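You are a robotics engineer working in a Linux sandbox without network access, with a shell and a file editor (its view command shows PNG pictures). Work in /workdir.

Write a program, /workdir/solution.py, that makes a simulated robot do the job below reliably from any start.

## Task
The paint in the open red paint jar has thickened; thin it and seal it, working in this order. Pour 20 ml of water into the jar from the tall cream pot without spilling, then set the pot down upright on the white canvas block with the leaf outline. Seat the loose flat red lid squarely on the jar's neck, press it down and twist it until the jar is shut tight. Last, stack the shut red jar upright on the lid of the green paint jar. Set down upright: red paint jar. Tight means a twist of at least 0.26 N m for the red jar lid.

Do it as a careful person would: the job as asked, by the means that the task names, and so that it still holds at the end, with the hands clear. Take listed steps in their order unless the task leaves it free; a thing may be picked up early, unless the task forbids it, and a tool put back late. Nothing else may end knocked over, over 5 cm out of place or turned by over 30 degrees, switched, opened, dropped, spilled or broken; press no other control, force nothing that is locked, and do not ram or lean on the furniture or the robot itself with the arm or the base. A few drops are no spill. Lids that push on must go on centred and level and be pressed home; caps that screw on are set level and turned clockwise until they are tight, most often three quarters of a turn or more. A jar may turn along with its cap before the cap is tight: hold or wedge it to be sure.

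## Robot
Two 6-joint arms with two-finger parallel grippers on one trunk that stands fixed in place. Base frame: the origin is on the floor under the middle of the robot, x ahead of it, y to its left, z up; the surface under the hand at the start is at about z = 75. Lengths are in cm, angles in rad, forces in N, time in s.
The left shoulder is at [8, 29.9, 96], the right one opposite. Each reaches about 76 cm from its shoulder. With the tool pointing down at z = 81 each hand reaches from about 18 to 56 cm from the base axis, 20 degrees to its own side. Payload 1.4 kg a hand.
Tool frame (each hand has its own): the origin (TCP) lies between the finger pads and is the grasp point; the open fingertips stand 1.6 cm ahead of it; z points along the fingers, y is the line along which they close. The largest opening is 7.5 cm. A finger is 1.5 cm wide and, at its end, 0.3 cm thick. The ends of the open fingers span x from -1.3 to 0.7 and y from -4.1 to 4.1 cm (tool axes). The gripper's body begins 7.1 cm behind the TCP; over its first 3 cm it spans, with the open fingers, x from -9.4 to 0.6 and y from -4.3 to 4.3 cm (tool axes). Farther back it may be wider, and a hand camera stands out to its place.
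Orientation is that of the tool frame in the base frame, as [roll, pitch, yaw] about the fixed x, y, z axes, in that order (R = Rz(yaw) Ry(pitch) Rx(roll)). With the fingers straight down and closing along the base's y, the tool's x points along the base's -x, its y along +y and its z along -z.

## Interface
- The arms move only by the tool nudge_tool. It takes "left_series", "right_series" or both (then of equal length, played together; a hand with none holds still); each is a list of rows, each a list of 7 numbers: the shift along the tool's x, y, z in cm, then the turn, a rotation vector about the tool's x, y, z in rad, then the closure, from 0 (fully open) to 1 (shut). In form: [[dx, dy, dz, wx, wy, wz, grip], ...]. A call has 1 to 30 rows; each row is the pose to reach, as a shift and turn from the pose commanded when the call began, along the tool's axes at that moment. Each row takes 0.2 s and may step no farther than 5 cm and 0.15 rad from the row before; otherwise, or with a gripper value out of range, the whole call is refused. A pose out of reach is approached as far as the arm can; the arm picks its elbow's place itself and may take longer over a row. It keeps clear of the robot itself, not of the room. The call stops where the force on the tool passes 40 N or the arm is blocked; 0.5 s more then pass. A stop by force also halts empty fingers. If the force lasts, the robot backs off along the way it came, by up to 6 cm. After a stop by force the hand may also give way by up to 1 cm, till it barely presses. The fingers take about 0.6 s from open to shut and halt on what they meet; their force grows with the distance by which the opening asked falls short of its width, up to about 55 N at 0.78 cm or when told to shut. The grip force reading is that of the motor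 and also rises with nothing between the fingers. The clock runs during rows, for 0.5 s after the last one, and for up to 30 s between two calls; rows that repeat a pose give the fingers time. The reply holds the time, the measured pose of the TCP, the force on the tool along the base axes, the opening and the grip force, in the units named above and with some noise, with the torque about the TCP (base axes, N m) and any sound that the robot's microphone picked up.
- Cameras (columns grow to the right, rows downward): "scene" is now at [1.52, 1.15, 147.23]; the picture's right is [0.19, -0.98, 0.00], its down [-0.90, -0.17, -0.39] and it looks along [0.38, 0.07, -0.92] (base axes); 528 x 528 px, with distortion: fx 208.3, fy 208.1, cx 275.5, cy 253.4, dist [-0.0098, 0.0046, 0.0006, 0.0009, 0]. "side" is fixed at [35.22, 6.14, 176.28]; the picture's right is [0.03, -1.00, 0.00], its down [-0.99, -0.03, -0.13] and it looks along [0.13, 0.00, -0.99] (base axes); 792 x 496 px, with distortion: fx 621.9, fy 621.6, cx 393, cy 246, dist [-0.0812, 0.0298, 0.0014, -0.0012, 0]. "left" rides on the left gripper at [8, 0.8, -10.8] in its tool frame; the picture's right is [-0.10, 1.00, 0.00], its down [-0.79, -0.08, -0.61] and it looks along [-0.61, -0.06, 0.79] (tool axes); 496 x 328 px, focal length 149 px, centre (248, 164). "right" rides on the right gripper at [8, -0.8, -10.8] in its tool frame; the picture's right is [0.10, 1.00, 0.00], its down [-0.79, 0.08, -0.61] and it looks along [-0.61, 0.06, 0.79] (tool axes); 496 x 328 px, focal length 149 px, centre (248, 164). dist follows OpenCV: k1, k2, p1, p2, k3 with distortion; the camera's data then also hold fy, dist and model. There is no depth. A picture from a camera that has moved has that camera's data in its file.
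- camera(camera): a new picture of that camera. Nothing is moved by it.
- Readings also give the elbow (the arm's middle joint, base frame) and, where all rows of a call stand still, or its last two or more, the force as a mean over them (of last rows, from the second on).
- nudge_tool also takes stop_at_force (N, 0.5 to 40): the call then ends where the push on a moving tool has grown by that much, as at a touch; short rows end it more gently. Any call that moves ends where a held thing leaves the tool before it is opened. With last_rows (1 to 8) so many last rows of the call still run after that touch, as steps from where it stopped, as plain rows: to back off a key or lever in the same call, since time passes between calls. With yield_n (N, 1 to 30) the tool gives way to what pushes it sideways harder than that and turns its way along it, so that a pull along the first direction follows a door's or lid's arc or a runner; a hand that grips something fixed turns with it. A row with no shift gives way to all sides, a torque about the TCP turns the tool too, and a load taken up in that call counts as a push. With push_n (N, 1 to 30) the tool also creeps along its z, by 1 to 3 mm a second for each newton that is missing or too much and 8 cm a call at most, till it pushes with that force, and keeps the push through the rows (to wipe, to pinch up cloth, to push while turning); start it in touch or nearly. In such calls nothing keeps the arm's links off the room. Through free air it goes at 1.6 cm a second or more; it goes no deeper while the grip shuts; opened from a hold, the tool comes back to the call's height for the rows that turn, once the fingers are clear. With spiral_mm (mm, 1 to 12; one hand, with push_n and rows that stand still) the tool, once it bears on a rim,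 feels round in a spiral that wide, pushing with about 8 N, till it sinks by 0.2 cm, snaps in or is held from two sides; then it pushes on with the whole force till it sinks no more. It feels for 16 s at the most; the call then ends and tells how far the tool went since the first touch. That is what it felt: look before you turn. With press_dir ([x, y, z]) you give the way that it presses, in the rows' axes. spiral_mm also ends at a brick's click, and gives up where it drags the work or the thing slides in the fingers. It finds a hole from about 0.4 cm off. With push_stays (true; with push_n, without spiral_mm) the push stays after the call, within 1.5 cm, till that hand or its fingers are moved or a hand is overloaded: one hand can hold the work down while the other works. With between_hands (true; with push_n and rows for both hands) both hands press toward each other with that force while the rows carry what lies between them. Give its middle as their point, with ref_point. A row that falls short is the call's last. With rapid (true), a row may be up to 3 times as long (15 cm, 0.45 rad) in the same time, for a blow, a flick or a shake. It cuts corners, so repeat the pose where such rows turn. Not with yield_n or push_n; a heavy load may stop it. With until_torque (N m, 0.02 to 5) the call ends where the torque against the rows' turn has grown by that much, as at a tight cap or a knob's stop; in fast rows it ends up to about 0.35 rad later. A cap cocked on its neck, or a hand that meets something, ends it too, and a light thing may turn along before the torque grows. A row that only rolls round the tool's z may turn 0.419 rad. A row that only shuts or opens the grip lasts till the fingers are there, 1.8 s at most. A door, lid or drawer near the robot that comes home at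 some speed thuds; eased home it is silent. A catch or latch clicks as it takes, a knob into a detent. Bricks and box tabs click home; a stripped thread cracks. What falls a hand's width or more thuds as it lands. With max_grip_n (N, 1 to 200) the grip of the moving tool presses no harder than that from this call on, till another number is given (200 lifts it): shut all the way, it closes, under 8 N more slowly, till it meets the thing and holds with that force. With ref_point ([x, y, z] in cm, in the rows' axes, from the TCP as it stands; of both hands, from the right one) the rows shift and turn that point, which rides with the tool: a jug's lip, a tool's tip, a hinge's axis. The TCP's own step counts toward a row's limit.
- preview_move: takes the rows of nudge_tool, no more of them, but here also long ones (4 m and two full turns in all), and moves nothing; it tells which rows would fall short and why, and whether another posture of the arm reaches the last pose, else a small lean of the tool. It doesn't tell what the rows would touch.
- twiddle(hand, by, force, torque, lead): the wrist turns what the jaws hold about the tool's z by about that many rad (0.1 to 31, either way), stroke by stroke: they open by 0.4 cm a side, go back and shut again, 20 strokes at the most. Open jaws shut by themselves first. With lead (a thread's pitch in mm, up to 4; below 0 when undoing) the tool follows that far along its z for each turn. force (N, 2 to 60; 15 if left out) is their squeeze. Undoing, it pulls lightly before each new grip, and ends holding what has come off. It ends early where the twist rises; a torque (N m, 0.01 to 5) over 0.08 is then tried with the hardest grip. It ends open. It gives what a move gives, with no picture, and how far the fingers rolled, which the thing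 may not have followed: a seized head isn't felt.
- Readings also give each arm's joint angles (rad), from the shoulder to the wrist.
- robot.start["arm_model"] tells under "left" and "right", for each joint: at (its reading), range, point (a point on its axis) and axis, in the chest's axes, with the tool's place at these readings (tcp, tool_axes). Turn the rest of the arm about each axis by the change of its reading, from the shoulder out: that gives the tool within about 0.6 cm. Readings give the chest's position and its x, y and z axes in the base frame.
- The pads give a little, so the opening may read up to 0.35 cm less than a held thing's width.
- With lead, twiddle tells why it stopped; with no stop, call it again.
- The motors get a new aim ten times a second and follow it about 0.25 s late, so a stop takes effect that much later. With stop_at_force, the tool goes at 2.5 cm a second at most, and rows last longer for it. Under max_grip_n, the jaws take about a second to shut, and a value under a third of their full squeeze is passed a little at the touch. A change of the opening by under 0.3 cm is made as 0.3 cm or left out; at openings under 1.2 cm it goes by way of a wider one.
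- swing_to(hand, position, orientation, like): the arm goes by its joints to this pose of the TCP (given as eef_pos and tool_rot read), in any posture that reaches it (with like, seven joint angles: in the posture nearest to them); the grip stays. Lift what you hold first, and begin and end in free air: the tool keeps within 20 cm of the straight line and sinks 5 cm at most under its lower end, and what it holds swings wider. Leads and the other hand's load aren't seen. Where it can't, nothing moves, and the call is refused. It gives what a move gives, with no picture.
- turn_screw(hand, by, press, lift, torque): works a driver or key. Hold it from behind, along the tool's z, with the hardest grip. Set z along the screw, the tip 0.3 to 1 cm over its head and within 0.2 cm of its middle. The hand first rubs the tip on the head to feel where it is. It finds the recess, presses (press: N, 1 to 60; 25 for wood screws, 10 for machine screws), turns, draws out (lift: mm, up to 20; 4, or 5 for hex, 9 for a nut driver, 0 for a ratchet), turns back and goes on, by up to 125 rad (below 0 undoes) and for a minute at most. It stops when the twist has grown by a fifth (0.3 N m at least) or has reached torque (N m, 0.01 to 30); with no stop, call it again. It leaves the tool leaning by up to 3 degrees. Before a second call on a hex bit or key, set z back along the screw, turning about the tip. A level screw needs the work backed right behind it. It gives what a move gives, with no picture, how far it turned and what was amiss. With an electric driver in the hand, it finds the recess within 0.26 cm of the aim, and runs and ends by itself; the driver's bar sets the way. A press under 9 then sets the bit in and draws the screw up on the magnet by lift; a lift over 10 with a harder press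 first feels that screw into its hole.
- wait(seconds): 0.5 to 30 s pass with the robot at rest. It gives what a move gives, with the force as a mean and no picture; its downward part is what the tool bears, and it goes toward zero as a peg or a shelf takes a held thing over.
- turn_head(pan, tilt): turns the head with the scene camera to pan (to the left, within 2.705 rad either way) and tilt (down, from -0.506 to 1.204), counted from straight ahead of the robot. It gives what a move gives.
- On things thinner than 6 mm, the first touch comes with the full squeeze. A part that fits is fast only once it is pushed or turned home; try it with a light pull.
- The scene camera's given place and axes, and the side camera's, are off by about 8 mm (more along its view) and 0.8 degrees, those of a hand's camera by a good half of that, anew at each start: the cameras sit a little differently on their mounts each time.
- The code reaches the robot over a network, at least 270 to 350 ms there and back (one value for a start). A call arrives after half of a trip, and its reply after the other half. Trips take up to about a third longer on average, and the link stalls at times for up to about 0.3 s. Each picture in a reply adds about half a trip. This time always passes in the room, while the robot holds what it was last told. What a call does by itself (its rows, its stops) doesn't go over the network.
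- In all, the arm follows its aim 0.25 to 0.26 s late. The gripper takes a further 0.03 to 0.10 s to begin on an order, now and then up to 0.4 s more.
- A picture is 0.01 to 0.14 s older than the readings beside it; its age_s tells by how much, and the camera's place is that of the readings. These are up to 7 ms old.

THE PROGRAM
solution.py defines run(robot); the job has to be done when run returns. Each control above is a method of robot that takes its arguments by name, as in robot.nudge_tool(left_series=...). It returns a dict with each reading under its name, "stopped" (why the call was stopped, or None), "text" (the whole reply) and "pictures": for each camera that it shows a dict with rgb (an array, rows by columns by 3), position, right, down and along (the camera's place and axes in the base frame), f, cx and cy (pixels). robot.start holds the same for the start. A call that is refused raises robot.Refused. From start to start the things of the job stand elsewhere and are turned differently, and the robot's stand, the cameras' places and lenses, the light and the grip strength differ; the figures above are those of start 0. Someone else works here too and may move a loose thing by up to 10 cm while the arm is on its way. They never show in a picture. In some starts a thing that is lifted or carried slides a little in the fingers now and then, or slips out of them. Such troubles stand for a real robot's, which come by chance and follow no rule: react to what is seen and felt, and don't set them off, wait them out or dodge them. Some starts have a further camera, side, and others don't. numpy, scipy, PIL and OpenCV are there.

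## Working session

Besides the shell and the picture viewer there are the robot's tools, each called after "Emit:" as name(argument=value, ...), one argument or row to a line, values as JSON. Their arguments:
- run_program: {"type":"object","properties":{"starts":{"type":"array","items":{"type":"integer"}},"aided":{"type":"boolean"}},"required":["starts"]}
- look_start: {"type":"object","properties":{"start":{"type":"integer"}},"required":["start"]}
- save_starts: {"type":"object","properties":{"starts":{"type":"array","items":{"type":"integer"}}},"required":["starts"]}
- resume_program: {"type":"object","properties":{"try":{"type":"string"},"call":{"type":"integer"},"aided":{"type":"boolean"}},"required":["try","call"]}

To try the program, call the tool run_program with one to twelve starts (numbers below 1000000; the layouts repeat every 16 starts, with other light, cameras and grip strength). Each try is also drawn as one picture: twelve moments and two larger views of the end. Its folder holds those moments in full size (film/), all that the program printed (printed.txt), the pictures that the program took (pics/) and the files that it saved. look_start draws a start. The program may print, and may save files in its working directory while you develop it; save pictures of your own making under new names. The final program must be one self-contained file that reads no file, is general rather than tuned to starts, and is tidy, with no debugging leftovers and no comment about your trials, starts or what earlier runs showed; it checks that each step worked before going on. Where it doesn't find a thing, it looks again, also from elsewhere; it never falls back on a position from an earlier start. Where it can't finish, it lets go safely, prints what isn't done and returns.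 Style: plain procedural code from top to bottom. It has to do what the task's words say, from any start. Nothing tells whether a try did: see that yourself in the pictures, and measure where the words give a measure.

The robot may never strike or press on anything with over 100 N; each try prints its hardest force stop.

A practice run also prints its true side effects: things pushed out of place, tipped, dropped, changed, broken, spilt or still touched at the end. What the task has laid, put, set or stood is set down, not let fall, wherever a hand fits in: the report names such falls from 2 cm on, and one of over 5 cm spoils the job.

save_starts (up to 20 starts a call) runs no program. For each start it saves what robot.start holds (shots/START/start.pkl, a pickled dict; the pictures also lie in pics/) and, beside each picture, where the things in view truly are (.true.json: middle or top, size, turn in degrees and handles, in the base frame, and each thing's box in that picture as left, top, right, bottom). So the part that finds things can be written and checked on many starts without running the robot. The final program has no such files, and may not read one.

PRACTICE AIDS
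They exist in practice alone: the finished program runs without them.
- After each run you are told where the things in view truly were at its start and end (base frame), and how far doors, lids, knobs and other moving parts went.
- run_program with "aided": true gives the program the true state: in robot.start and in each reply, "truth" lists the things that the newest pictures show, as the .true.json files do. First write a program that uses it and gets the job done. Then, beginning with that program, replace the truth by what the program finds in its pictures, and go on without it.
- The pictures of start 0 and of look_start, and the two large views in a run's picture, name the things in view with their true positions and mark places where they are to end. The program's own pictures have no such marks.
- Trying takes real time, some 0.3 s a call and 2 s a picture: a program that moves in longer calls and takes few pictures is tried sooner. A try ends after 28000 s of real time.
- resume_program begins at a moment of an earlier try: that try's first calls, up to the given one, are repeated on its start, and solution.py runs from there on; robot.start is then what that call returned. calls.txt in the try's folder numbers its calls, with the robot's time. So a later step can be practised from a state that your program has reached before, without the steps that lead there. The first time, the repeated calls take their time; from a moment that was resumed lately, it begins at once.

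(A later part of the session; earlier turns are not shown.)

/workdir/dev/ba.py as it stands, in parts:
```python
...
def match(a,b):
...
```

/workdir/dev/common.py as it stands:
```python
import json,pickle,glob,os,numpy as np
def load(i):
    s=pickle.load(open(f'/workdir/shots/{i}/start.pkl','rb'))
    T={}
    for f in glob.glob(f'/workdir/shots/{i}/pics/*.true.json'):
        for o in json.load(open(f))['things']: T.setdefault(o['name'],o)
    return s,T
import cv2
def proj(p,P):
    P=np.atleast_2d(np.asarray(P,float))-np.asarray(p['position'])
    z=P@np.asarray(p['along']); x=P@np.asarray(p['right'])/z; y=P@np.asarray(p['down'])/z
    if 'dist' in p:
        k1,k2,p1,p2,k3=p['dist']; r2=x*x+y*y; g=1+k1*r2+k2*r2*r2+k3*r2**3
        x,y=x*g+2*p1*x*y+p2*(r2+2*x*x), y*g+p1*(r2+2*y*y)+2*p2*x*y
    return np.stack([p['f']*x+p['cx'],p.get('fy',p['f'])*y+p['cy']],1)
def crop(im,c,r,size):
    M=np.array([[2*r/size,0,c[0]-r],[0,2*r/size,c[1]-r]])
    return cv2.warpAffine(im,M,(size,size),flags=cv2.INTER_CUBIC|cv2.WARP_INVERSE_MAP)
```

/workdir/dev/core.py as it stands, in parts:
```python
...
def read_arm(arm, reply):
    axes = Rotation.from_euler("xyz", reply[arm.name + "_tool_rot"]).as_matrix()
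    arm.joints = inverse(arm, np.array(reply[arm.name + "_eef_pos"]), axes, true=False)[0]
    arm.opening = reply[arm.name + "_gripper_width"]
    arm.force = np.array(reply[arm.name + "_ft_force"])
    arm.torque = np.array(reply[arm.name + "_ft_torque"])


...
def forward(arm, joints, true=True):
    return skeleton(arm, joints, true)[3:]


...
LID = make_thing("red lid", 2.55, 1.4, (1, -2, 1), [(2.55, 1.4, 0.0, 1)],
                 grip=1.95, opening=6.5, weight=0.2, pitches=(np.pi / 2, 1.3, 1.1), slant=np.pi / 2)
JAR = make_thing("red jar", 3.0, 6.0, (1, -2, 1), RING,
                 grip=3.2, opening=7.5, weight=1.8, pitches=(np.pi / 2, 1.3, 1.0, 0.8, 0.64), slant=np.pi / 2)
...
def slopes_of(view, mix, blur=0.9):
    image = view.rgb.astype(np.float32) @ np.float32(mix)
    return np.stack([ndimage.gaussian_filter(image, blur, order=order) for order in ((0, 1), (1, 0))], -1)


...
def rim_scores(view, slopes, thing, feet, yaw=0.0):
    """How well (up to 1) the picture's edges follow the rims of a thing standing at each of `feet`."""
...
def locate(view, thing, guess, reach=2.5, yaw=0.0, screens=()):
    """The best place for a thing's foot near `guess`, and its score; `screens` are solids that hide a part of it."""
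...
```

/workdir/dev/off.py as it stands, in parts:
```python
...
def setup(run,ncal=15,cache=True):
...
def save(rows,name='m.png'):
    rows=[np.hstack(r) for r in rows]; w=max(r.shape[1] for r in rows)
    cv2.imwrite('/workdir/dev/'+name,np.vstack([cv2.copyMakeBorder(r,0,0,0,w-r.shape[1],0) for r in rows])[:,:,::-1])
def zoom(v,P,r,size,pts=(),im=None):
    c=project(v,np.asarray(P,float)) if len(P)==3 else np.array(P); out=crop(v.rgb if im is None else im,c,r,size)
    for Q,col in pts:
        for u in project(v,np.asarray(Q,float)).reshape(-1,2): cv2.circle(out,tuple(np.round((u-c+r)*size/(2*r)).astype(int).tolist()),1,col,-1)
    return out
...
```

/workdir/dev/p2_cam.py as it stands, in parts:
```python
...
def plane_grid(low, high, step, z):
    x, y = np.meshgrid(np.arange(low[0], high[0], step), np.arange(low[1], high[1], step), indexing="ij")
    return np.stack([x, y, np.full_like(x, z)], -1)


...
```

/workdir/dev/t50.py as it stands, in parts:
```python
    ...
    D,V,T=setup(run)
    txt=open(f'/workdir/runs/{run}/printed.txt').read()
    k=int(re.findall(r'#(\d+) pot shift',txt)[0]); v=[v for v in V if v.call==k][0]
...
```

Emit:
run_program(
  starts=[103,107,110,101,105,98],
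  aided=true,
)

```text
start 103: the program ran to its end; ended at 572 s after 294 calls; force stops 0; side effects: spilled 33 ml or g; something was spilt; picture: runs/042_start103/film.png
truly, at the start (base frame, cm): brush pot middle [47.6, -19.7, 80.0], turned 22.0 degrees; red paint jar middle [43.5, 7.5, 78.0], turned 51.0 degrees; leaf canvas block middle [37.4, -36.8, 75.8], turned -58.0 degrees; green paint jar middle [58.0, -10.7, 78.0], turned -45.0 degrees; red jar lid middle [37.0, -2.7, 75.7], turned 180.0 degrees; green jar lid middle [58.0, -10.7, 80.6], turned -45.0 degrees
truly, at the end (base frame, cm): brush pot middle [37.4, -36.9, 81.6], turned -59.0 degrees; red paint jar middle [58.1, -10.6, 84.3], turned 134.0 degrees; leaf canvas block middle [37.4, -36.8, 75.8], turned -58.0 degrees; green paint jar middle [58.0, -10.7, 78.0], turned -45.0 degrees; sponge middle [58.0, 57.0, 76.6]
truly, parts that move: bottle side tripod leg turns from 0 (shut) to 72 (open) degrees: -0 at the start, -0 to -0 on the way, -0 at the end; camera swivel turns from -90 (shut) to 90 (open) degrees: -0 at the start, -0 to -0 on the way, -0 at the end; camera head turns from -30 (shut) to 30 (open) degrees: -0 at the start, -0 to -0 on the way, -0 at the end
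 sight red jar [43.25  8.09 75.  ] moved [-0.02 -0.04  0.  ] score 0.56
#75 set down red jar: [0.06 0.03 0.1  0.   0.  ]
#81 sight red jar [ 42.32 -10.04  75.  ] moved [ 0.32 -0.04  0.  ] score 0.63
#81 plan right p0.7 [ 42.32 -10.04  75.  ] True h 1.92 sw 0.4 side 2.42 bare 2.24
#85 sight red jar [42.04 -9.98 75.  ] moved [-0.28  0.06  0.  ] score 0.48
#89 sight pot [ 47.94 -19.25  75.  ] moved [ 0.06 -0.16  0.  ] score 0.94
#91 wood on pot 0.04
#97 pot drop -0.36 score 0.08 other 0.03
#99 pot drop -0.28 score 0.14 other 0.01
#104 ring 0.26 0.18 0.50 0.82
#105 pot drop -0.32 score 0.16 other -0.01
#108 (6.2/1.3) #108 level 1.81 poured 0.0
#113 tilt 1.230 is 1.229 #114 (5.9/1.6) #114 level 1.82 poured 0.1
#116 tilt 1.270 is 1.275 #117 (6.1/1.8) #117 level 1.82 poured 0.0
#119 tilt 1.310 is 1.310 #120 (6.4/1.4) #120 level 2.06 poured 5.8
#122 tilt 1.350 is 1.348 #123 (7.9/1.3) #123 level 2.37 poured 13.3
#125 tilt 1.371 is 1.374 #126 (8.3/2.9) #126 level 2.61 poured 19.0
#128 (7.4/2.0) #128 level 2.69 poured 20.9
#128 poured 21 ml
#136 wood on leaf canvas 0.00
#138 set down pot: [-0.15  0.01  0.01  0.01  0.  ]
#144 sight pot [ 37.8  -36.59  76.6 ] moved [-0.04 -0.18  0.  ] score 0.86
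#144 pot on canvas at [ 0.13 -0.13  1.6 ]
#147 jar found after pour True [ 0.29 -0.02  0.  ]
#151 sight red lid [37.01 -1.94 75.  ] moved [-0.22  0.38  0.  ] score 0.81
#153 wood on red lid 0.00
#165 sight red jar [ 42.3  -10.14  75.  ] moved [ 0.26 -0.16  0.  ] score 0.35
#172 touch [-0.1   0.03 -0.24]
#173 lid in hand [0.16 0.14 2.03] 0.62 off [-0.64 -0.65  6.  ] 0.17
#179 touch [-0.05  0.13  0.01]
#180 lid in hand [0.47 0.15 2.03] 0.64 off [-0.75  0.97  6.  ] 0.07
#186 touch [-0.29  0.1  -0.71]
#189 twisted: [-0.1  -0.14 -0.23  0.01 -0.01] T [ 0.08 -0.06  0.05] F [3.3 2.  6. ]
#190 meeting [ 44.98 -13.15  84.  ] [ 44.98 -13.15  85.7   -1.05   0.1 ]
#222 turned 1.40 twist 0.03
#240 turned 0.70 twist 0.30
#242 turned 0.76 twist 0.38
#244 turned 0.82 twist 0.43
#246 turned 0.88 twist 0.47
#248 turned 0.94 twist 0.46
#250 turned 1.00 twist 0.64
#252 the lid is tight: 0.64 N m read
#260 set down red jar: [ 0.07 -0.03 -0.07  0.01 -0.01]
#267 sight red jar [ 46.08 -14.32  75.  ] moved [ 0.08 -0.32  0.  ] score 0.66
#279 sight green jar [58.35 -9.8  75.  ] moved [-0.24  0.22  0.  ] score 0.70
#287 set down red jar: [ 0.01 -0.04 -0.02  0.   -0.  ]
#293 sight red jar [58.63 -9.92 81.3 ] moved [ 0.28 -0.12  0.  ] score 0.71
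#293 stacked off by [ 0.28 -0.12  6.3 ]
#294 done
#294 cpu 18

start 107: the program ran to its end; ended at 327 s after 137 calls; force stops 0; side effects: none; picture: runs/042_start107/film.png
truly, at the start (base frame, cm): brush pot middle [41.6, 1.4, 80.0], turned -5.0 degrees; red paint jar middle [45.4, 32.7, 78.0], turned -100.0 degrees; leaf canvas block middle [40.0, -12.0, 75.8], turned -172.0 degrees; green paint jar middle [58.0, 19.4, 78.0], turned -45.0 degrees; red jar lid middle [37.0, 27.4, 75.7], turned -180.0 degrees; juice cup middle [68.6, -21.0, 79.9], turned 180.0 degrees; water bottle middle [78.2, -30.6, 89.4], turned 158.0 degrees; green jar lid middle [58.0, 19.4, 80.6], turned -45.0 degrees; green bottle cap middle [78.2, -30.6, 103.3], turned 158.0 degrees; bottle side tripod leg middle [77.2, -48.8, 76.3], turned to -0.0 degrees (shut 0.0, open 72.0)
truly, at the end (base frame, cm): brush pot middle [41.6, 1.4, 80.0], turned -5.0 degrees; red paint jar middle [45.4, 32.7, 78.0], turned -100.0 degrees; leaf canvas block middle [40.0, -12.0, 75.8], turned -172.0 degrees; green paint jar middle [58.0, 19.4, 78.0], turned -45.0 degrees; red jar lid middle [37.0, 27.4, 75.7], turned -180.0 degrees; sponge middle [58.0, 57.0, 76.6]
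truly, parts that move: bottle side tripod leg turns from 0 (shut) to 72 (open) degrees: -0 at the start, -0 to -0 on the way, -0 at the end; ink pad lid turns from 0 (shut) to 175 (open) degrees: 175 at the start, 175 to 175 on the way, 175 at the end
#49 calibration: 100 pairs of pictures agree within 0.53 px
#54 sight leaf canvas [ 40.35 -12.47  75.  ] moved [ 0.68 -0.8   0.  ] score 1.00
#54 canvas wood 0.00 blank 1.00 marks 569 round 0.34
#58 sight red jar [45.37 36.89 75.  ] moved [-1.3   1.22  0.  ] score 0.09
#58 the red jar isn't where it was
#65 sight leaf canvas [ 40.33 -12.47  75.  ] moved [ 0.66 -0.8   0.  ] score 1.00
#65 canvas wood 0.00 blank 1.00 marks 780 round 0.33
#69 sight red jar [45.29 36.79 75.  ] moved [-1.38  1.12  0.  ] score 0.10
#69 the red jar isn't where it was
#76 sight leaf canvas [ 40.37 -12.59  75.  ] moved [ 0.7  -0.92  0.  ] score 0.99
#76 canvas wood 0.00 blank 1.00 marks 1239 round 0.24
#80 sight red jar [49.05 35.89 75.  ] moved [2.38 0.22 0.  ] score 0.09
#80 the red jar isn't where it was
#87 sight leaf canvas [ 40.35 -12.51  75.  ] moved [ 0.68 -0.84  0.  ] score 1.00
#87 canvas wood 0.00 blank 1.00 marks 439 round 0.31
#91 sight red jar [49.01 35.95 75.  ] moved [2.34 0.28 0.  ] score 0.08
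#91 the red jar isn't where it was
#98 sight leaf canvas [ 40.35 -12.57  75.  ] moved [ 0.68 -0.9   0.  ] score 0.99
#98 canvas wood 0.00 blank 1.00 marks 1322 round 0.24
#102 sight red jar [49.01 35.93 75.  ] moved [2.34 0.26 0.  ] score 0.08
#102 the red jar isn't where it was
#109 sight leaf canvas [ 40.35 -12.53  75.  ] moved [ 0.68 -0.86  0.  ] score 1.00
#109 canvas wood 0.00 blank 1.00 marks 768 round 0.35
#113 sight red jar [49.05 35.93 75.  ] moved [2.38 0.26 0.  ] score 0.09
#113 the red jar isn't where it was
#120 sight leaf canvas [ 40.37 -12.59  75.  ] moved [ 0.7  -0.92  0.  ] score 1.00
#120 canvas wood 0.00 blank 1.00 marks 1257 round 0.25
#124 sight red jar [45.27 36.77 75.  ] moved [-1.4  1.1  0. ] score 0.10
#124 the red jar isn't where it was
#131 sight leaf canvas [ 40.33 -12.51  75.  ] moved [ 0.66 -0.84  0.  ] score 1.00
#131 canvas wood 0.00 blank 1.00 marks 926 round 0.32
#135 sight red jar [45.29 36.85 75.  ] moved [-1.38  1.18  0.  ] score 0.10
#135 the red jar isn't where it was
#137 not done: pouring 20 ml of water into the red jar; standing the pot on the leaf canvas; shutting the red jar tight; stacking the red jar on the green jar
#137 cpu 53

start 110: the program ran to its end; ended at 1051 s after 597 calls; force stops 0; side effects: spilled 27 ml or g; something was spilt; picture: runs/042_start110/film.png
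truly, at the start (base frame, cm): brush pot middle [32.0, 7.7, 80.0], turned 104.0 degrees; red paint jar middle [43.8, 24.2, 78.0], turned -60.0 degrees; leaf canvas block middle [41.8, -18.3, 75.8], turned -36.0 degrees; green paint jar middle [53.0, 11.0, 78.0], turned -45.0 degrees; juice cup middle [63.6, -21.0, 79.9], turned 180.0 degrees; red jar lid middle [32.0, 19.0, 75.7], turned -180.0 degrees; water bottle middle [73.2, -30.6, 89.4], turned 158.0 degrees; green jar lid middle [53.0, 11.0, 80.6], turned -45.0 degrees; green bottle cap middle [73.2, -30.6, 103.3], turned 158.0 degrees; bottle side tripod leg middle [72.2, -48.8, 76.3], turned to -0.0 degrees (shut 0.0, open 72.0); camera swivel middle [75.1, -52.0, 92.4], turned to -0.0 degrees (shut -90.0, open 90.0); stick camera middle [75.1, -52.1, 83.7], turned 158.0 degrees; camera head middle [75.1, -52.0, 94.7], turned to -0.0 degrees (shut -30.0, open 30.0); yellow jar lid middle [63.0, 9.8, 80.6], turned -36.0 degrees; yellow paint jar middle [63.0, 9.8, 78.0], turned -36.0 degrees; pink rinse cup middle [81.9, -41.0, 80.0], turned -180.0 degrees
truly, at the end (base frame, cm): brush pot middle [42.3, -18.2, 81.6], turned 52.0 degrees; red paint jar middle [53.4, 11.0, 84.3], turned -4.0 degrees; leaf canvas block middle [41.8, -18.3, 75.8], turned -36.0 degrees; green paint jar middle [53.0, 11.0, 78.0], turned -45.0 degrees; sponge middle [53.0, 57.0, 76.6]
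truly, parts that move: bottle side tripod leg turns from 0 (shut) to 72 (open) degrees: -0 at the start, -0 to -0 on the way, -0 at the end; camera swivel turns from -90 (shut) to 90 (open) degrees: -0 at the start, -0 to -0 on the way, -0 at the end; camera head turns from -30 (shut) to 30 (open) degrees: -0 at the start, -0 to -0 on the way, -0 at the end
66 touch [-0.08 -0.07  0.02]
#367 lid in hand [-0.13 -0.09  1.82] 0.52 off [-0.55  0.52  6.  ] 0.17
#371 touch [ 0.03 -0.04  0.01]
#372 lid in hand [-0.27 -0.08  1.82] 0.46 off [0.12 0.16 6.  ] 0.14
#377 touch [-0.12  0.05  0.02]
#378 lid in hand [ 0.18 -0.11  1.82] 0.47 off [0.22 0.45 6.  ] 0.12
#384 touch [-0.08 -0.01  0.  ]
#385 lid in hand [-0.05 -0.07  1.82] 0.54 off [0.31 0.34 6.  ] 0.13
#389 touch [-0.01  0.07  0.01]
#390 lid in hand [-0.08 -0.08  1.82] 0.55 off [0.19 0.3  6.  ] 0.12
#396 touch [-0.15  0.09  0.03]
#397 lid in hand [-0.09 -0.05  1.82] 0.56 off [-0.07  0.17  6.  ] 0.11
#401 touch [0.04 0.09 0.02]
#402 lid in hand [-0.   -0.03  1.82] 0.55 off [ 0.06 -0.01  6.  ] 0.11
#407 touch [ 0.08 -0.02 -0.01]
#408 lid in hand [-0.09 -0.05  1.82] 0.54 off [0.13 0.05 6.  ] 0.12
#414 touch [ 0.02 -0.05  0.01]
#415 lid in hand [0.19 0.02 1.82] 0.59 off [-1.63 -2.35  6.  ] 0.08
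#421 touch [-0.15 -0.07  0.05]
#422 lid in hand [-0.27 -0.05  1.82] 0.47 off [0.01 0.2  6.  ] 0.14
#428 touch [-0.08  0.01  0.04]
#429 lid in hand [ 0.15 -0.07  1.82] 0.48 off [0.21 0.45 6.  ] 0.12
#434 touch [0.08 0.13 0.03]
#435 lid in hand [-0.09 -0.05  1.82] 0.54 off [0.31 0.27 6.  ] 0.12
#441 touch [0.14 0.1  0.  ]
#443 the lid doesn't go down over the neck
#447 set down red lid: [-0.13  0.11 -0.01  0.    0.01]
#460 sight red lid [32.37 18.43 75.  ] moved [-0.36 -0.28  0.  ] score 0.92
#462 wood on red lid 0.00
#476 sight red jar [41.81  1.88 75.  ] moved [-0.52 -0.12  0.  ] score 0.37
#481 touch [-0.06  0.07 -0.09]
#482 lid in hand [ 0.11 -0.13  2.14] 0.61 off [-0.64  0.53  6.  ] 0.16
#488 touch [0.1  0.07 0.04]
#489 lid in hand [ 0.04 -0.13  2.14] 0.53 off [0.14 0.06 6.  ] 0.11
#493 touch [-0.17  0.19 -0.68]
#496 twisted: [-0.24  0.07 -0.08  0.01 -0.01] T [-0.08 -0.13  0.06] F [ 0.4 -1.5  7.5]
#497 meeting [44.74 14.24 84.  ] [44.74 14.24 85.7   0.7   0.1 ]
#526 turned 1.40 twist 0.04
#546 turned 0.84 twist 0.32
#548 turned 0.90 twist 0.36
#550 turned 0.96 twist 0.45
#552 turned 1.02 twist 0.45
#554 turned 1.08 twist 0.51
#556 turned 1.14 twist 0.62
#558 the lid is tight: 0.62 N m read
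#565 set down red jar: [ 0.37 -0.1   0.04 -0.   -0.01]
#572 sight red jar [44.38 14.02 75.  ] moved [0.38 0.02 0.  ] score 0.71
#585 sight green jar [53.27 10.49 75.  ] moved [0.3 0.3 0. ] score 0.72
#590 set down red jar: [ 0.27 -0.21  0.45 -0.   -0.01]
#596 sight red jar [53.85 10.33 81.3 ] moved [ 0.58 -0.16  0.  ] score 0.68
#596 stacked off by [ 0.58 -0.16  6.3 ]
#597 done
#597 cpu 25

start 101: the program ran to its end; ended at 656 s after 324 calls; force stops 0; side effects: spilled 32 ml or g; something was spilt; picture: runs/042_start101/film.png
truly, at the start (base frame, cm): brush pot middle [43.2, -9.7, 80.0], turned 160.0 degrees; red paint jar middle [46.5, 13.8, 78.0], turned -79.0 degrees; leaf canvas block middle [49.4, -25.4, 75.8], turned -2.0 degrees; green paint jar middle [67.8, -3.0, 78.0], turned -45.0 degrees; red jar lid middle [46.8, 5.0, 75.7], turned 180.0 degrees
truly, at the end (base frame, cm): brush pot middle [49.3, -25.4, 81.6], turned 138.0 degrees; red paint jar middle [68.1, -3.2, 84.3], turned -137.0 degrees; leaf canvas block middle [49.4, -25.4, 75.8], turned -2.0 degrees; green paint jar middle [67.8, -3.0, 78.0], turned -45.0 degrees; sponge middle [58.0, 52.0, 76.6]
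truly, parts that move: bottle side tripod leg turns from 0 (shut) to 72 (open) degrees: -0 at the start, -0 to -0 on the way, -0 at the end; camera swivel turns from -90 (shut) to 90 (open) degrees: -0 at the start, -0 to -0 on the way, -0 at the end; camera head turns from -30 (shut) to 30 (open) degrees: -0 at the start, -0 to -0 on the way, -0 at the end
.07
#108 (8.6/1.4) #108 level 1.77 poured 0.0
#111 tilt 1.230 is 1.233 #112 (6.9/1.3) #112 level 1.77 poured -0.1
#114 tilt 1.270 is 1.267 #115 (7.1/1.1) #115 level 1.76 poured -0.2
#117 tilt 1.310 is 1.307 #118 (5.8/2.1) #118 level 1.87 poured 2.4
#120 tilt 1.350 is 1.352 #121 (9.2/1.5) #121 level 2.32 poured 13.2
#123 tilt 1.371 is 1.373 #124 (10.1/0.9) #124 level 2.60 poured 19.9
#126 (6.2/0.5) #126 level 2.64 poured 20.9
#126 poured 21 ml
#134 wood on leaf canvas 0.00
#136 set down pot: [-0.33  0.21 -0.27  0.01  0.01]
#142 sight pot [ 48.8  -25.73  76.6 ] moved [-0.28  0.1   0.  ] score 0.86
#142 pot on canvas at [ 0.28 -0.09  1.6 ]
#145 jar found after pour True [ 0.69 -0.23  0.  ]
#149 sight red lid [46.93  4.89 75.  ] moved [-0.22 -0.02  0.  ] score 0.88
#151 wood on red lid 0.00
#161 sight red jar [37.86  4.18 75.  ] moved [-0.12 -0.38  0.  ] score 0.74
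#168 touch [-0.02 -0.08 -0.12]
#169 lid in hand [0.04 0.01 1.99] 0.63 off [-0.8   0.23  6.  ] 0.13
#174 touch [-0.01 -0.05 -0.04]
#175 lid in hand [0.32 0.   1.98] 0.64 off [0.4 0.5 6. ] 0.07
#181 touch [ 0.08  0.01 -0.  ]
#182 lid in hand [ 0.23 -0.03  1.99] 0.57 off [0.48 0.58 6.  ] 0.08
#188 touch [ 0.11 -0.04 -0.04]
#189 lid in hand [ 0.16 -0.06  1.99] 0.56 off [-0.19  0.03  6.  ] 0.08
#195 touch [0.01 0.1  0.  ]
#196 lid in hand [0.04 0.01 1.99] 0.53 off [-0.2  0.2  6. ] 0.10
#202 touch [ 0.03 -0.02 -0.02]
#203 lid in hand [ 0.23 -0.03  1.99] 0.56 off [0.4  0.61 6.  ] 0.07
#209 touch [-0.08 -0.02 -0.01]
#210 lid in hand [ 0.32 -0.04  1.99] 0.64 off [0.37 0.54 6.  ] 0.08
#216 touch [-0.08 -0.02 -0.01]
#217 lid in hand [0.04 0.01 1.99] 0.66 off [-0.14  0.29  6.  ] 0.23
#222 touch [-0.07  0.13 -0.72]
#225 twisted: [-0.32  0.6  -0.08  0.01  0.  ] T [-0.11 -0.06  0.05] F [ 2.8 -1.7  7.9]
#226 meeting [43.92 13.4  84.  ] [43.92 13.4  85.7   0.7   0.1 ]
#257 turned 1.40 twist 0.08
#275 turned 0.98 twist 0.29
#277 turned 1.04 twist 0.32
#279 turned 1.10 twist 0.43
#281 turned 1.16 twist 0.47
#283 turned 1.22 twist 0.47
#285 turned 1.28 twist 0.51
#287 turned 1.34 twist 0.76
#289 the lid is tight: 0.76 N m read
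#296 set down red jar: [ 0.08 -0.2   0.13  0.   -0.01]
#304 sight red jar [44.2  12.26 75.  ] moved [0.2  0.26 0.  ] score 0.79
#314 sight green jar [68.21 -3.65 75.  ] moved [ 0.78 -0.34  0.  ] score 0.73
#317 set down red jar: [ 0.09  0.01 -0.43 -0.    0.  ]
#323 sight red jar [68.63 -3.75 81.3 ] moved [ 0.42 -0.1   0.  ] score 0.80
#323 stacked off by [ 0.42 -0.1   6.3 ]
#324 done
#324 cpu 22

start 105: the program ran to its end; ended at 591 s after 281 calls; force stops 0; side effects: spilled 37 ml or g; something was spilt; picture: runs/042_start105/film.png
truly, at the start (base frame, cm): brush pot middle [33.3, -2.4, 80.0], turned 160.0 degrees; red paint jar middle [51.6, 23.0, 78.0], turned -49.0 degrees; leaf canvas block middle [37.5, -29.0, 75.8], turned -156.0 degrees; green paint jar middle [54.3, 2.0, 78.0], turned -45.0 degrees; red jar lid middle [33.3, 10.0, 75.7], turned 180.0 degrees; green jar lid middle [54.3, 2.0, 80.6], turned -45.0 degrees; yellow jar lid middle [64.3, 0.8, 80.6], turned -36.0 degrees; yellow paint jar middle [64.3, 0.8, 78.0], turned -36.0 degrees
truly, at the end (base frame, cm): brush pot middle [38.3, -29.0, 81.6], turned 122.0 degrees; red paint jar middle [53.8, 1.5, 84.3], turned -175.0 degrees; leaf canvas block middle [37.5, -29.0, 75.8], turned -156.0 degrees; green paint jar middle [54.3, 2.0, 78.0], turned -45.0 degrees
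truly, parts that move: bottle side tripod leg turns from 0 (shut) to 72 (open) degrees: -0 at the start, -0 to -0 on the way, -0 at the end
 -0.44  0.  ] score 0.60
#58 plan right p0.55 [42  2 75] False h 2.09 sw 0.4 side 2.79 bare -0.14
#62 sight red jar [52.33 20.7  75.  ] moved [0.06 0.14 0.  ] score 0.45
#79 set down red jar: [-0.1   0.07  0.16 -0.01 -0.  ]
#85 sight red jar [42.    2.24 75.  ] moved [-0.    0.24  0.  ] score 0.64
#85 plan right p0.55 [42.    2.24 75.  ] True h 2.27 sw 0.4 side 2.97 bare -2.76
#89 sight red jar [42.02  2.68 75.  ] moved [0.02 0.44 0.  ] score 0.40
#93 sight pot [32.97 -3.53 75.  ] moved [0.2 0.2 0. ] score 0.66
#95 wood on pot 0.00
#101 pot drop -0.76 score 0.15 other 0.02
#103 pot drop -0.68 score 0.17 other 0.01
#108 ring 0.44 -0.22 0.36 0.67
#109 pot drop -0.64 score 0.20 other 0.07
#112 (4.1/2.6) #112 level 1.81 poured 0.0
#115 tilt 1.230 is 1.232 #116 (3.9/2.0) #116 level 1.80 poured -0.0
#118 tilt 1.270 is 1.267 #119 (4.8/2.3) #119 level 1.79 poured -0.3
#121 tilt 1.310 is 1.317 #122 (8.0/1.5) #122 level 2.09 poured 6.9
#124 tilt 1.350 is 1.352 #125 (7.5/1.2) #125 level 2.47 poured 16.0
#127 tilt 1.362 is 1.362 #128 (7.5/0.7) #128 level 2.74 poured 22.5
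#130 (5.2/0.6) #130 level 2.73 poured 22.3
#130 poured 22 ml
#137 wood on leaf canvas 0.00
#140 set down pot: [ 0.04 -0.34 -0.01 -0.01  0.01]
#146 sight pot [ 36.49 -30.83  76.6 ] moved [ 0.8  -0.08  0.  ] score 0.85
#146 pot on canvas at [-0.72  0.35  1.6 ]
#149 jar found after pour True [-0.02 -0.35  0.  ]
#154 sight red lid [33.34  8.63 75.  ] moved [-0.06 -0.04  0.  ] score 0.92
#156 wood on red lid 0.00
#167 sight red jar [41.88  2.12 75.  ] moved [-0.14 -0.56  0.  ] score 0.52
#174 touch [-0.12 -0.06 -0.06]
#175 lid in hand [0.06 0.03 2.01] 0.63 off [-0.9   0.14  6.  ] 0.14
#181 touch [-0.13  0.23 -0.68]
#184 twisted: [-0.43 -0.03 -0.19  0.   -0.01] T [ 0.03 -0.07  0.09] F [0.  0.7 7.7]
#185 meeting [44.87 14.61 84.  ] [44.87 14.61 85.7  -0.17  0.1 ]
#221 turned 1.40 twist 0.27
#229 turned 0.14 twist 0.29
#231 turned 0.20 twist 0.35
#233 turned 0.26 twist 0.40
#235 turned 0.32 twist 0.49
#237 turned 0.38 twist 0.49
#239 turned 0.44 twist 0.49
#241 turned 0.50 twist 0.72
#243 the lid is tight: 0.72 N m read
#249 set down red jar: [-0.09  0.04 -0.01 -0.   -0.01]
#257 sight red jar [46.42 14.98 75.  ] moved [0.42 0.98 0.  ] score 0.84
#270 sight green jar [54.45 -0.25 75.  ] moved [0.24 0.1  0.  ] score 0.65
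#274 set down red jar: [-0.18  0.04 -0.24  0.01  0.  ]
#280 sight red jar [54.45 -0.51 81.3 ] moved [-0.   -0.26  0.  ] score 0.82
#280 stacked off by [-0.   -0.26  6.3 ]
#281 done
#281 cpu 22

start 98: the program ran to its end; ended at 624 s after 304 calls; force stops 0; side effects: spilled 39 ml or g; something was spilt; picture: runs/042_start98/film.png
truly, at the start (base frame, cm): brush pot middle [43.5, -4.1, 80.0], turned 79.0 degrees; red paint jar middle [46.0, 14.7, 78.0], turned -15.0 degrees; leaf canvas block middle [39.4, -16.4, 75.8], turned -179.0 degrees; green paint jar middle [61.8, -3.0, 78.0], turned -45.0 degrees; red jar lid middle [40.8, 5.0, 75.7], turned 180.0 degrees; framed basket painting middle [60.6, -74.3, 101.9], turned 144.0 degrees; green jar lid middle [61.8, -3.0, 80.6], turned -45.0 degrees
truly, at the end (base frame, cm): brush pot middle [39.0, -16.7, 81.6], turned 108.0 degrees; red paint jar middle [61.5, -3.6, 84.3], turned 177.0 degrees; leaf canvas block middle [39.4, -16.4, 75.8], turned -179.0 degrees; green paint jar middle [61.8, -3.0, 78.0], turned -45.0 degrees; sponge middle [53.0, 52.0, 76.6]
  0.12  0.  ] score 0.57
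#57 plan right p0.55 [32  8 75] False h 2.44 sw 0.8 side 1.74 bare 1.30
#62 sight red jar [46.96 14.69 75.  ] moved [0.16 0.24 0.  ] score 0.56
#80 set down red jar: [-0.13 -0.14 -0.16 -0.    0.01]
#86 sight red jar [31.9   7.82 75.  ] moved [-0.1  -0.18  0.  ] score 0.62
#86 plan right p0.55 [31.9   7.82 75.  ] True h 2.44 sw 0.8 side 1.49 bare 1.07
#89 sight red jar [31.96  7.86 75.  ] moved [0.06 0.04 0.  ] score 0.66
#93 sight pot [44.47 -4.49 75.  ] moved [ 0.34 -0.14  0.  ] score 0.93
#95 wood on pot 0.10
#99 pot drop -0.28 score 0.14 other 0.04
#101 pot drop -0.36 score 0.13 other 0.02
#107 ring -0.10 -0.42 0.45 0.77
#108 pot drop -0.32 score 0.24 other 0.06
#111 (6.1/1.8) #111 level 1.82 poured 0.0
#115 tilt 1.230 is 1.225 #116 (5.4/1.6) #116 level 1.83 poured 0.1
#118 tilt 1.270 is 1.267 #119 (4.2/1.6) #119 level 1.99 poured 3.9
#121 tilt 1.310 is 1.312 #122 (5.1/1.3) #122 level 2.21 poured 9.3
#124 tilt 1.344 is 1.345 #125 (5.4/1.2) #125 level 2.48 poured 15.8
#127 tilt 1.356 is 1.359 #128 (5.7/1.3) #128 level 2.62 poured 19.0
#130 (2.1/1.5) #130 level 2.58 poured 18.0
#130 poured 18 ml
#138 wood on leaf canvas 0.00
#140 set down pot: [-0.36 -0.13 -0.23 -0.01  0.01]
#146 sight pot [ 39.64 -17.01  76.6 ] moved [-0.52 -0.22  0.  ] score 0.92
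#146 pot on canvas at [0.52 0.22 1.6 ]
#149 jar found after pour False [0. 0. 0.]
#153 sight red lid [41.63  4.55 75.  ] moved [-0.08 -0.22  0.  ] score 0.88
#155 wood on red lid 0.00
#165 sight red jar [31.8   7.46 75.  ] moved [-0.16 -0.4   0.  ] score 0.67
#172 touch [ 0.03  0.   -0.31]
#173 lid in hand [0.02 0.01 1.94] 0.66 off [-0.74  0.36  6.  ] 0.20
#178 touch [-0.16  0.27 -0.68]
#181 twisted: [-0.13  0.13 -0.06  0.01 -0.  ] T [-0.18 -0.03  0.09] F [ 1.9 -0.5  5.6]
#182 meeting [40.74 16.9  84.  ] [40.74 16.9  85.7   0.87  0.1 ]
#212 turned 1.40 twist 0.09
#242 turned 1.40 twist 0.03
#251 turned 0.28 twist 0.25
#253 turned 0.42 twist 0.38
#255 turned 0.48 twist 0.47
#257 turned 0.54 twist 0.48
#259 turned 0.60 twist 0.51
#261 turned 0.66 twist 0.71
#263 the lid is tight: 0.71 N m read
#272 set down red jar: [-0.04  0.09  0.02 -0.   -0.  ]
#280 sight red jar [41.96 16.3  75.  ] moved [-0.04  0.3   0.  ] score 0.83
#289 sight green jar [62.49 -3.75 75.  ] moved [ 0.26 -0.36  0.  ] score 0.74
#297 set down red jar: [-0.16 -0.26 -0.47 -0.01  0.01]
#303 sight red jar [61.91 -4.15 81.3 ] moved [-0.58 -0.4   0.  ] score 0.82
#303 stacked off by [-0.58 -0.4   6.3 ]
#304 done
#304 cpu 20
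```

```bash
cd /workdir/dev; cat > t54.py <<'E'
from off import *
import sys,re
ims=[]
for run in sys.argv[1:]:
    D,V,T=setup(run)
    ks=[int(k) for k in re.findall(r'#(\d+) lid in hand',open(f'/workdir/runs/{run}/printed.txt').read())]
    for v in [v for v in V if v.call in ks][:4]:
        p,R=forward(v.arm,v.joints)
        t=np.subtract(v.truth['red jar lid']['centre'],v.truth['red paint jar']['centre'])*(1,1,0)@R
        im=zoom(v,p+R@(0,0,2.5),45,370)[::-1,::-1].copy(); cv2.putText(im,f'{run[9:]} {v.call} {t[:2]}',(2,20),0,.6,(0,0,255),2); ims.append(im)
while len(ims)%4: ims.append(ims[0]*0)
save([ims[i:i+4] for i in range(0,len(ims),4)])
E
python3 t54.py 042_start110 042_start101 042_start103 042_start105 042_start98
```

```text
calibration: 105 pairs of pictures agree within 0.56 px
calibration: 102 pairs of pictures agree within 0.57 px
calibration: 105 pairs of pictures agree within 0.49 px
calibration: 105 pairs of pictures agree within 0.50 px
calibration: 105 pairs of pictures agree within 0.49 px
```

View /workdir/dev/m.png

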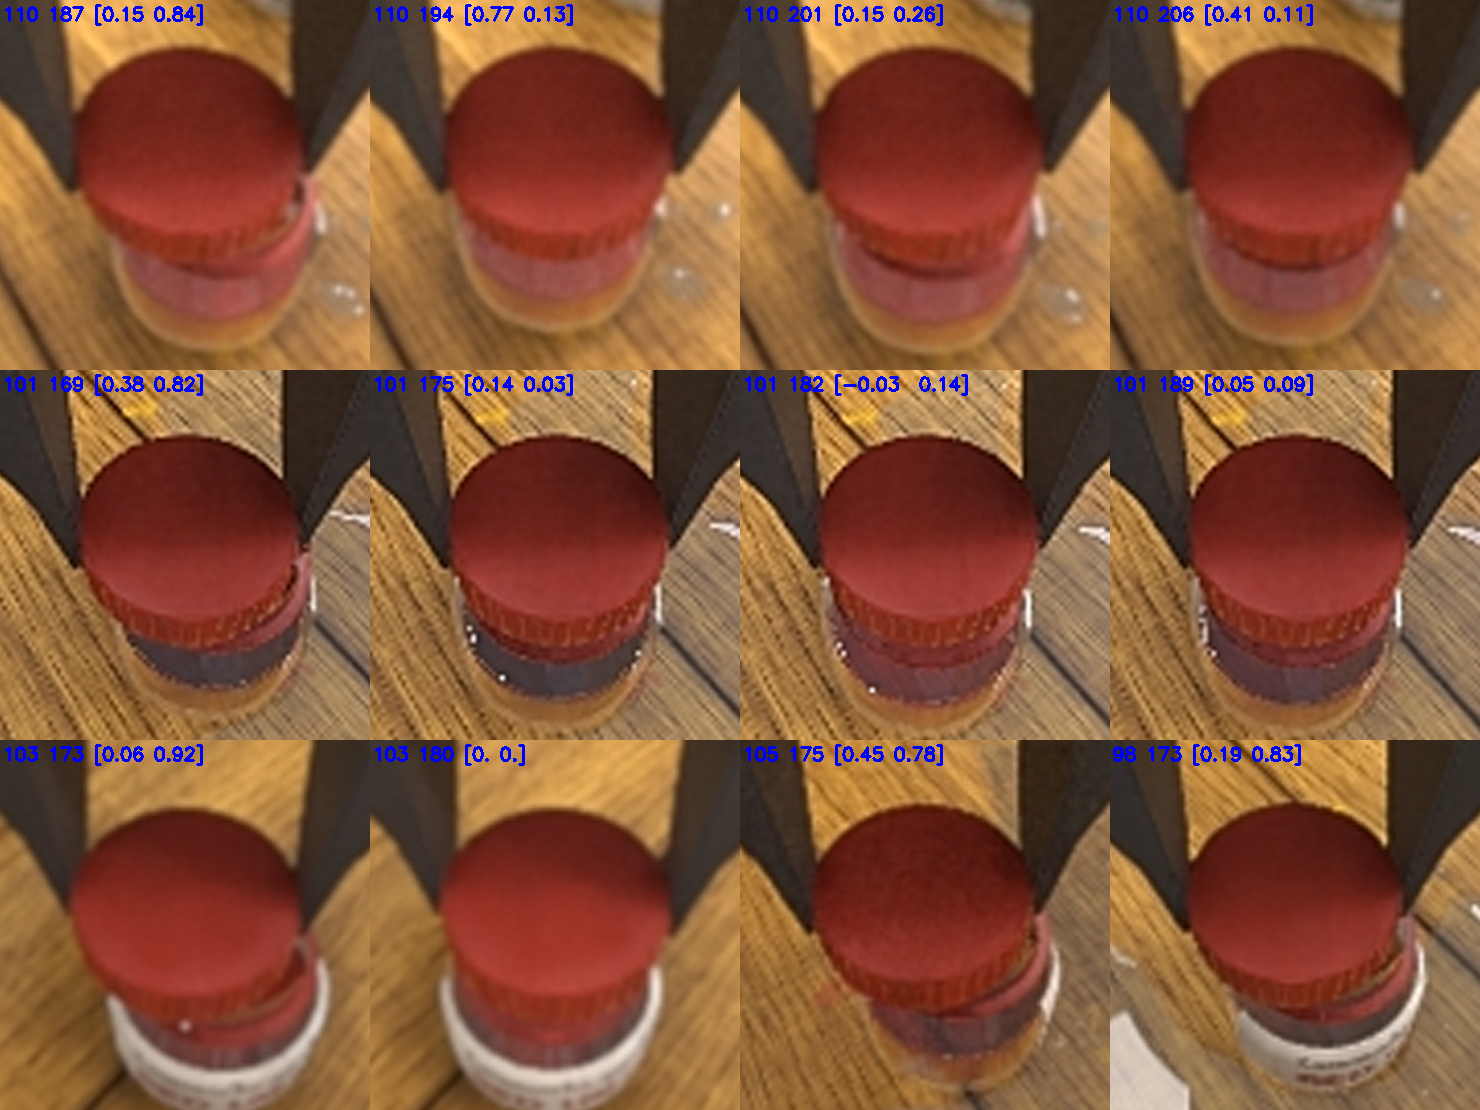

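```bash
cd /workdir/dev; cat > t55.py <<'E'
# accuracy of lid-jar offset predicted from the sighting picture, against the truth at the touches
from off import *
import sys,re,os
def loc3(v,t,g,reach):
    sl=slopes_of(v,t.mix); f,s=locate(v,t,g,reach)
    ray=(f-v.position)/(f-v.position)[2]; best=[]
    for dz in np.arange(-.8,.81,.05):
        g=f+dz*ray; feet=plane_grid(g-.16,g+.17,.02,g[2]).reshape(-1,3); sc=rim_scores(v,sl,t,feet); best.append((sc.max(),*feet[sc.argmax()]))
    best=np.array(best); w=np.exp(60*(best[:,0]-best[:,0].max())); return np.average(best[:,1:],0,w)
E=[]
for run in sys.argv[1:]:
    D,V,T=setup(run)
    txt=open(f'/workdir/runs/{run}/printed.txt').read().splitlines()
    T={}; Ts=[]
    for e in D['log']:
        if not isinstance(e['reply'],tuple): T=dict(T); T.update({o['name']:o for o in e['reply'].get('truth',[])})
        Ts.append(T)
    groups=[]
    for l in txt:
        m=re.match(r'#(\d+) sight red jar \[(.*?)\]',l)
        if m: groups.append([int(m[1]),np.array(m[2].split(),float),[]])
        m=re.match(r'#(\d+) touch',l)
        if m: groups[-1][2].append(int(m[1]))
    for k,jar,ts in [g for g in groups if g[2]][:2]:
        v=[v for v in V if v.call==k][0]; a=v.arm; p,R=forward(a,v.joints)
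        touches=[]
        for t in ts[:6]:
            read_arm(a,D['log'][t-1]['reply']); touches.append((*forward(a,a.joints),np.subtract(Ts[t-1]['red jar lid']['centre'],Ts[k-1]['red paint jar']['centre'])))
        zt=touches[0][0][2]-81
        l0=locate(v,LID,p+R@(0,0,2.0),1)[0]; lt=locate(v,LID,p+R@(0,0,zt),1)[0]; l3=loc3(v,LID,l0,1); j3=loc3(v,JAR,jar,.5)
        o=[]
        for l,j in ((l0,jar),(lt,jar),(l3,jar),(l3,j3)):
            h=(l-p)@R; o.append(np.mean([((P+Q@h-j-d)*(1,1,0))@Q for P,Q,d in touches],0)[:2])
        print(run,k,a.name[0],'z touch %.2f z3 %.2f jar z3 %.2f'%(zt,((l3-p)@R)[2],j3[2]-75),*o,'jar at',((jar-v.position))); E.append(np.ravel(o))
print(np.mean(E,0),np.std(E,0))
E
python3 t55.py $(ls ../runs | grep -E '^(034|038|040|042)' | grep -v -E "042_start107|038_start97")
```

```text
038_start100 194 l z touch 1.72 z3 2.30 jar z3 -0.51 [-0.08 -0.04] [ 0.08 -0.03] [-0.28 -0.06] [-0.23 -0.04] jar at [  1.49   1.58 -23.28]
038_start100 263 l z touch 1.71 z3 2.28 jar z3 -0.50 [-0.07 -0.13] [ 0.09 -0.13] [-0.25 -0.15] [-0.21 -0.13] jar at [  1.64   1.5  -23.08]
038_start101 161 l z touch 1.80 z3 2.16 jar z3 -0.23 [-0.17 -0.08] [-0.04 -0.06] [-0.28 -0.09] [-0.26 -0.08] jar at [  1.79   0.56 -23.12]
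038_start96 162 l z touch 1.73 z3 2.21 jar z3 -0.26 [-0.34  0.05] [-0.18  0.07] [-0.48  0.03] [-0.44  0.04] jar at [  2.34   0.93 -23.11]
038_start98 160 l z touch 1.87 z3 2.45 jar z3 -0.37 [-0.15 -0.03] [-0.08 -0.03] [-0.41 -0.05] [-0.39 -0.04] jar at [  1.39   0.97 -23.85]
038_start99 158 l z touch 1.87 z3 2.38 jar z3 -0.22 [0.07 0.02] [0.15 0.03] [-0.16  0.01] [-0.14  0.02] jar at [  1.97   1.37 -23.35]
038_start99 227 l z touch 1.87 z3 2.38 jar z3 -0.28 [ 0.13 -0.02] [0.19 0.01] [-0.09 -0.02] [-0.07 -0.01] jar at [  1.65   1.23 -23.37]
040_start102 168 l z touch 1.96 z3 2.46 jar z3 -0.24 [-0.16  0.06] [-0.13  0.06] [-0.44  0.03] [-0.41  0.04] jar at [  1.66   0.99 -23.24]
040_start104 162 l z touch 1.74 z3 2.33 jar z3 -0.37 [-0.21 -0.17] [-0.05 -0.18] [-0.43 -0.19] [-0.42 -0.17] jar at [  1.47   1.49 -22.6 ]
040_start105 198 l z touch 1.85 z3 2.26 jar z3 -0.15 [-0.16 -0.03] [-0.07 -0.04] [-0.34 -0.04] [-0.32 -0.02] jar at [  1.53   1.28 -22.5 ]
040_start106 213 l z touch 1.73 z3 2.25 jar z3 -0.20 [-0.15 -0.08] [ 0.01 -0.06] [-0.28 -0.07] [-0.27 -0.07] jar at [  1.36   0.79 -23.13]
040_start108 159 r z touch 1.93 z3 2.41 jar z3 -0.25 [-0.14  0.2 ] [-0.09  0.18] [-0.39  0.21] [-0.37  0.21] jar at [ -1.89   0.92 -23.37]
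040_start97 160 r z touch 1.98 z3 2.23 jar z3 0.10 [0.19 0.02] [0.21 0.01] [0.05 0.03] [0.04 0.04] jar at [ -1.46   0.14 -22.84]
040_start97 224 r z touch 1.96 z3 2.25 jar z3 -0.01 [0.34 0.07] [0.35 0.05] [0.18 0.08] [0.18 0.08] jar at [ -1.77   0.31 -22.9 ]
042_start101 161 l z touch 1.87 z3 2.20 jar z3 -0.35 [-0.18 -0.07] [-0.1  -0.05] [-0.3  -0.09] [-0.25 -0.06] jar at [  2.05   0.75 -23.21]
042_start103 165 r z touch 1.79 z3 2.23 jar z3 -0.25 [-0.21 -0.11] [-0.08 -0.11] [-0.35 -0.1 ] [-0.35 -0.09] jar at [ -1.16   0.87 -22.95]
042_start105 167 l z touch 1.95 z3 2.34 jar z3 -0.14 [-0.2   0.06] [-0.16  0.06] [-0.42  0.05] [-0.41  0.05] jar at [  1.62   1.24 -22.45]
042_start110 179 l z touch 1.86 z3 2.37 jar z3 -0.35 [-0.17 -0.04] [-0.09 -0.02] [-0.39 -0.08] [-0.37 -0.06] jar at [  1.71   0.71 -22.44]
042_start110 271 l z touch 1.89 z3 2.34 jar z3 -0.39 [ 0.1  -0.07] [ 0.18 -0.05] [-0.1 -0.1] [-0.09 -0.07] jar at [  1.72   0.89 -22.37]
042_start98 165 l z touch 1.63 z3 2.22 jar z3 -0.48 [-0.25 -0.05] [-0.02 -0.03] [-0.37 -0.07] [-0.33 -0.04] jar at [  1.58   1.1  -23.6 ]
[-0.09 -0.02  0.01 -0.02 -0.28 -0.03 -0.25 -0.02] [0.16 0.08 0.14 0.08 0.17 0.09 0.16 0.08]
```

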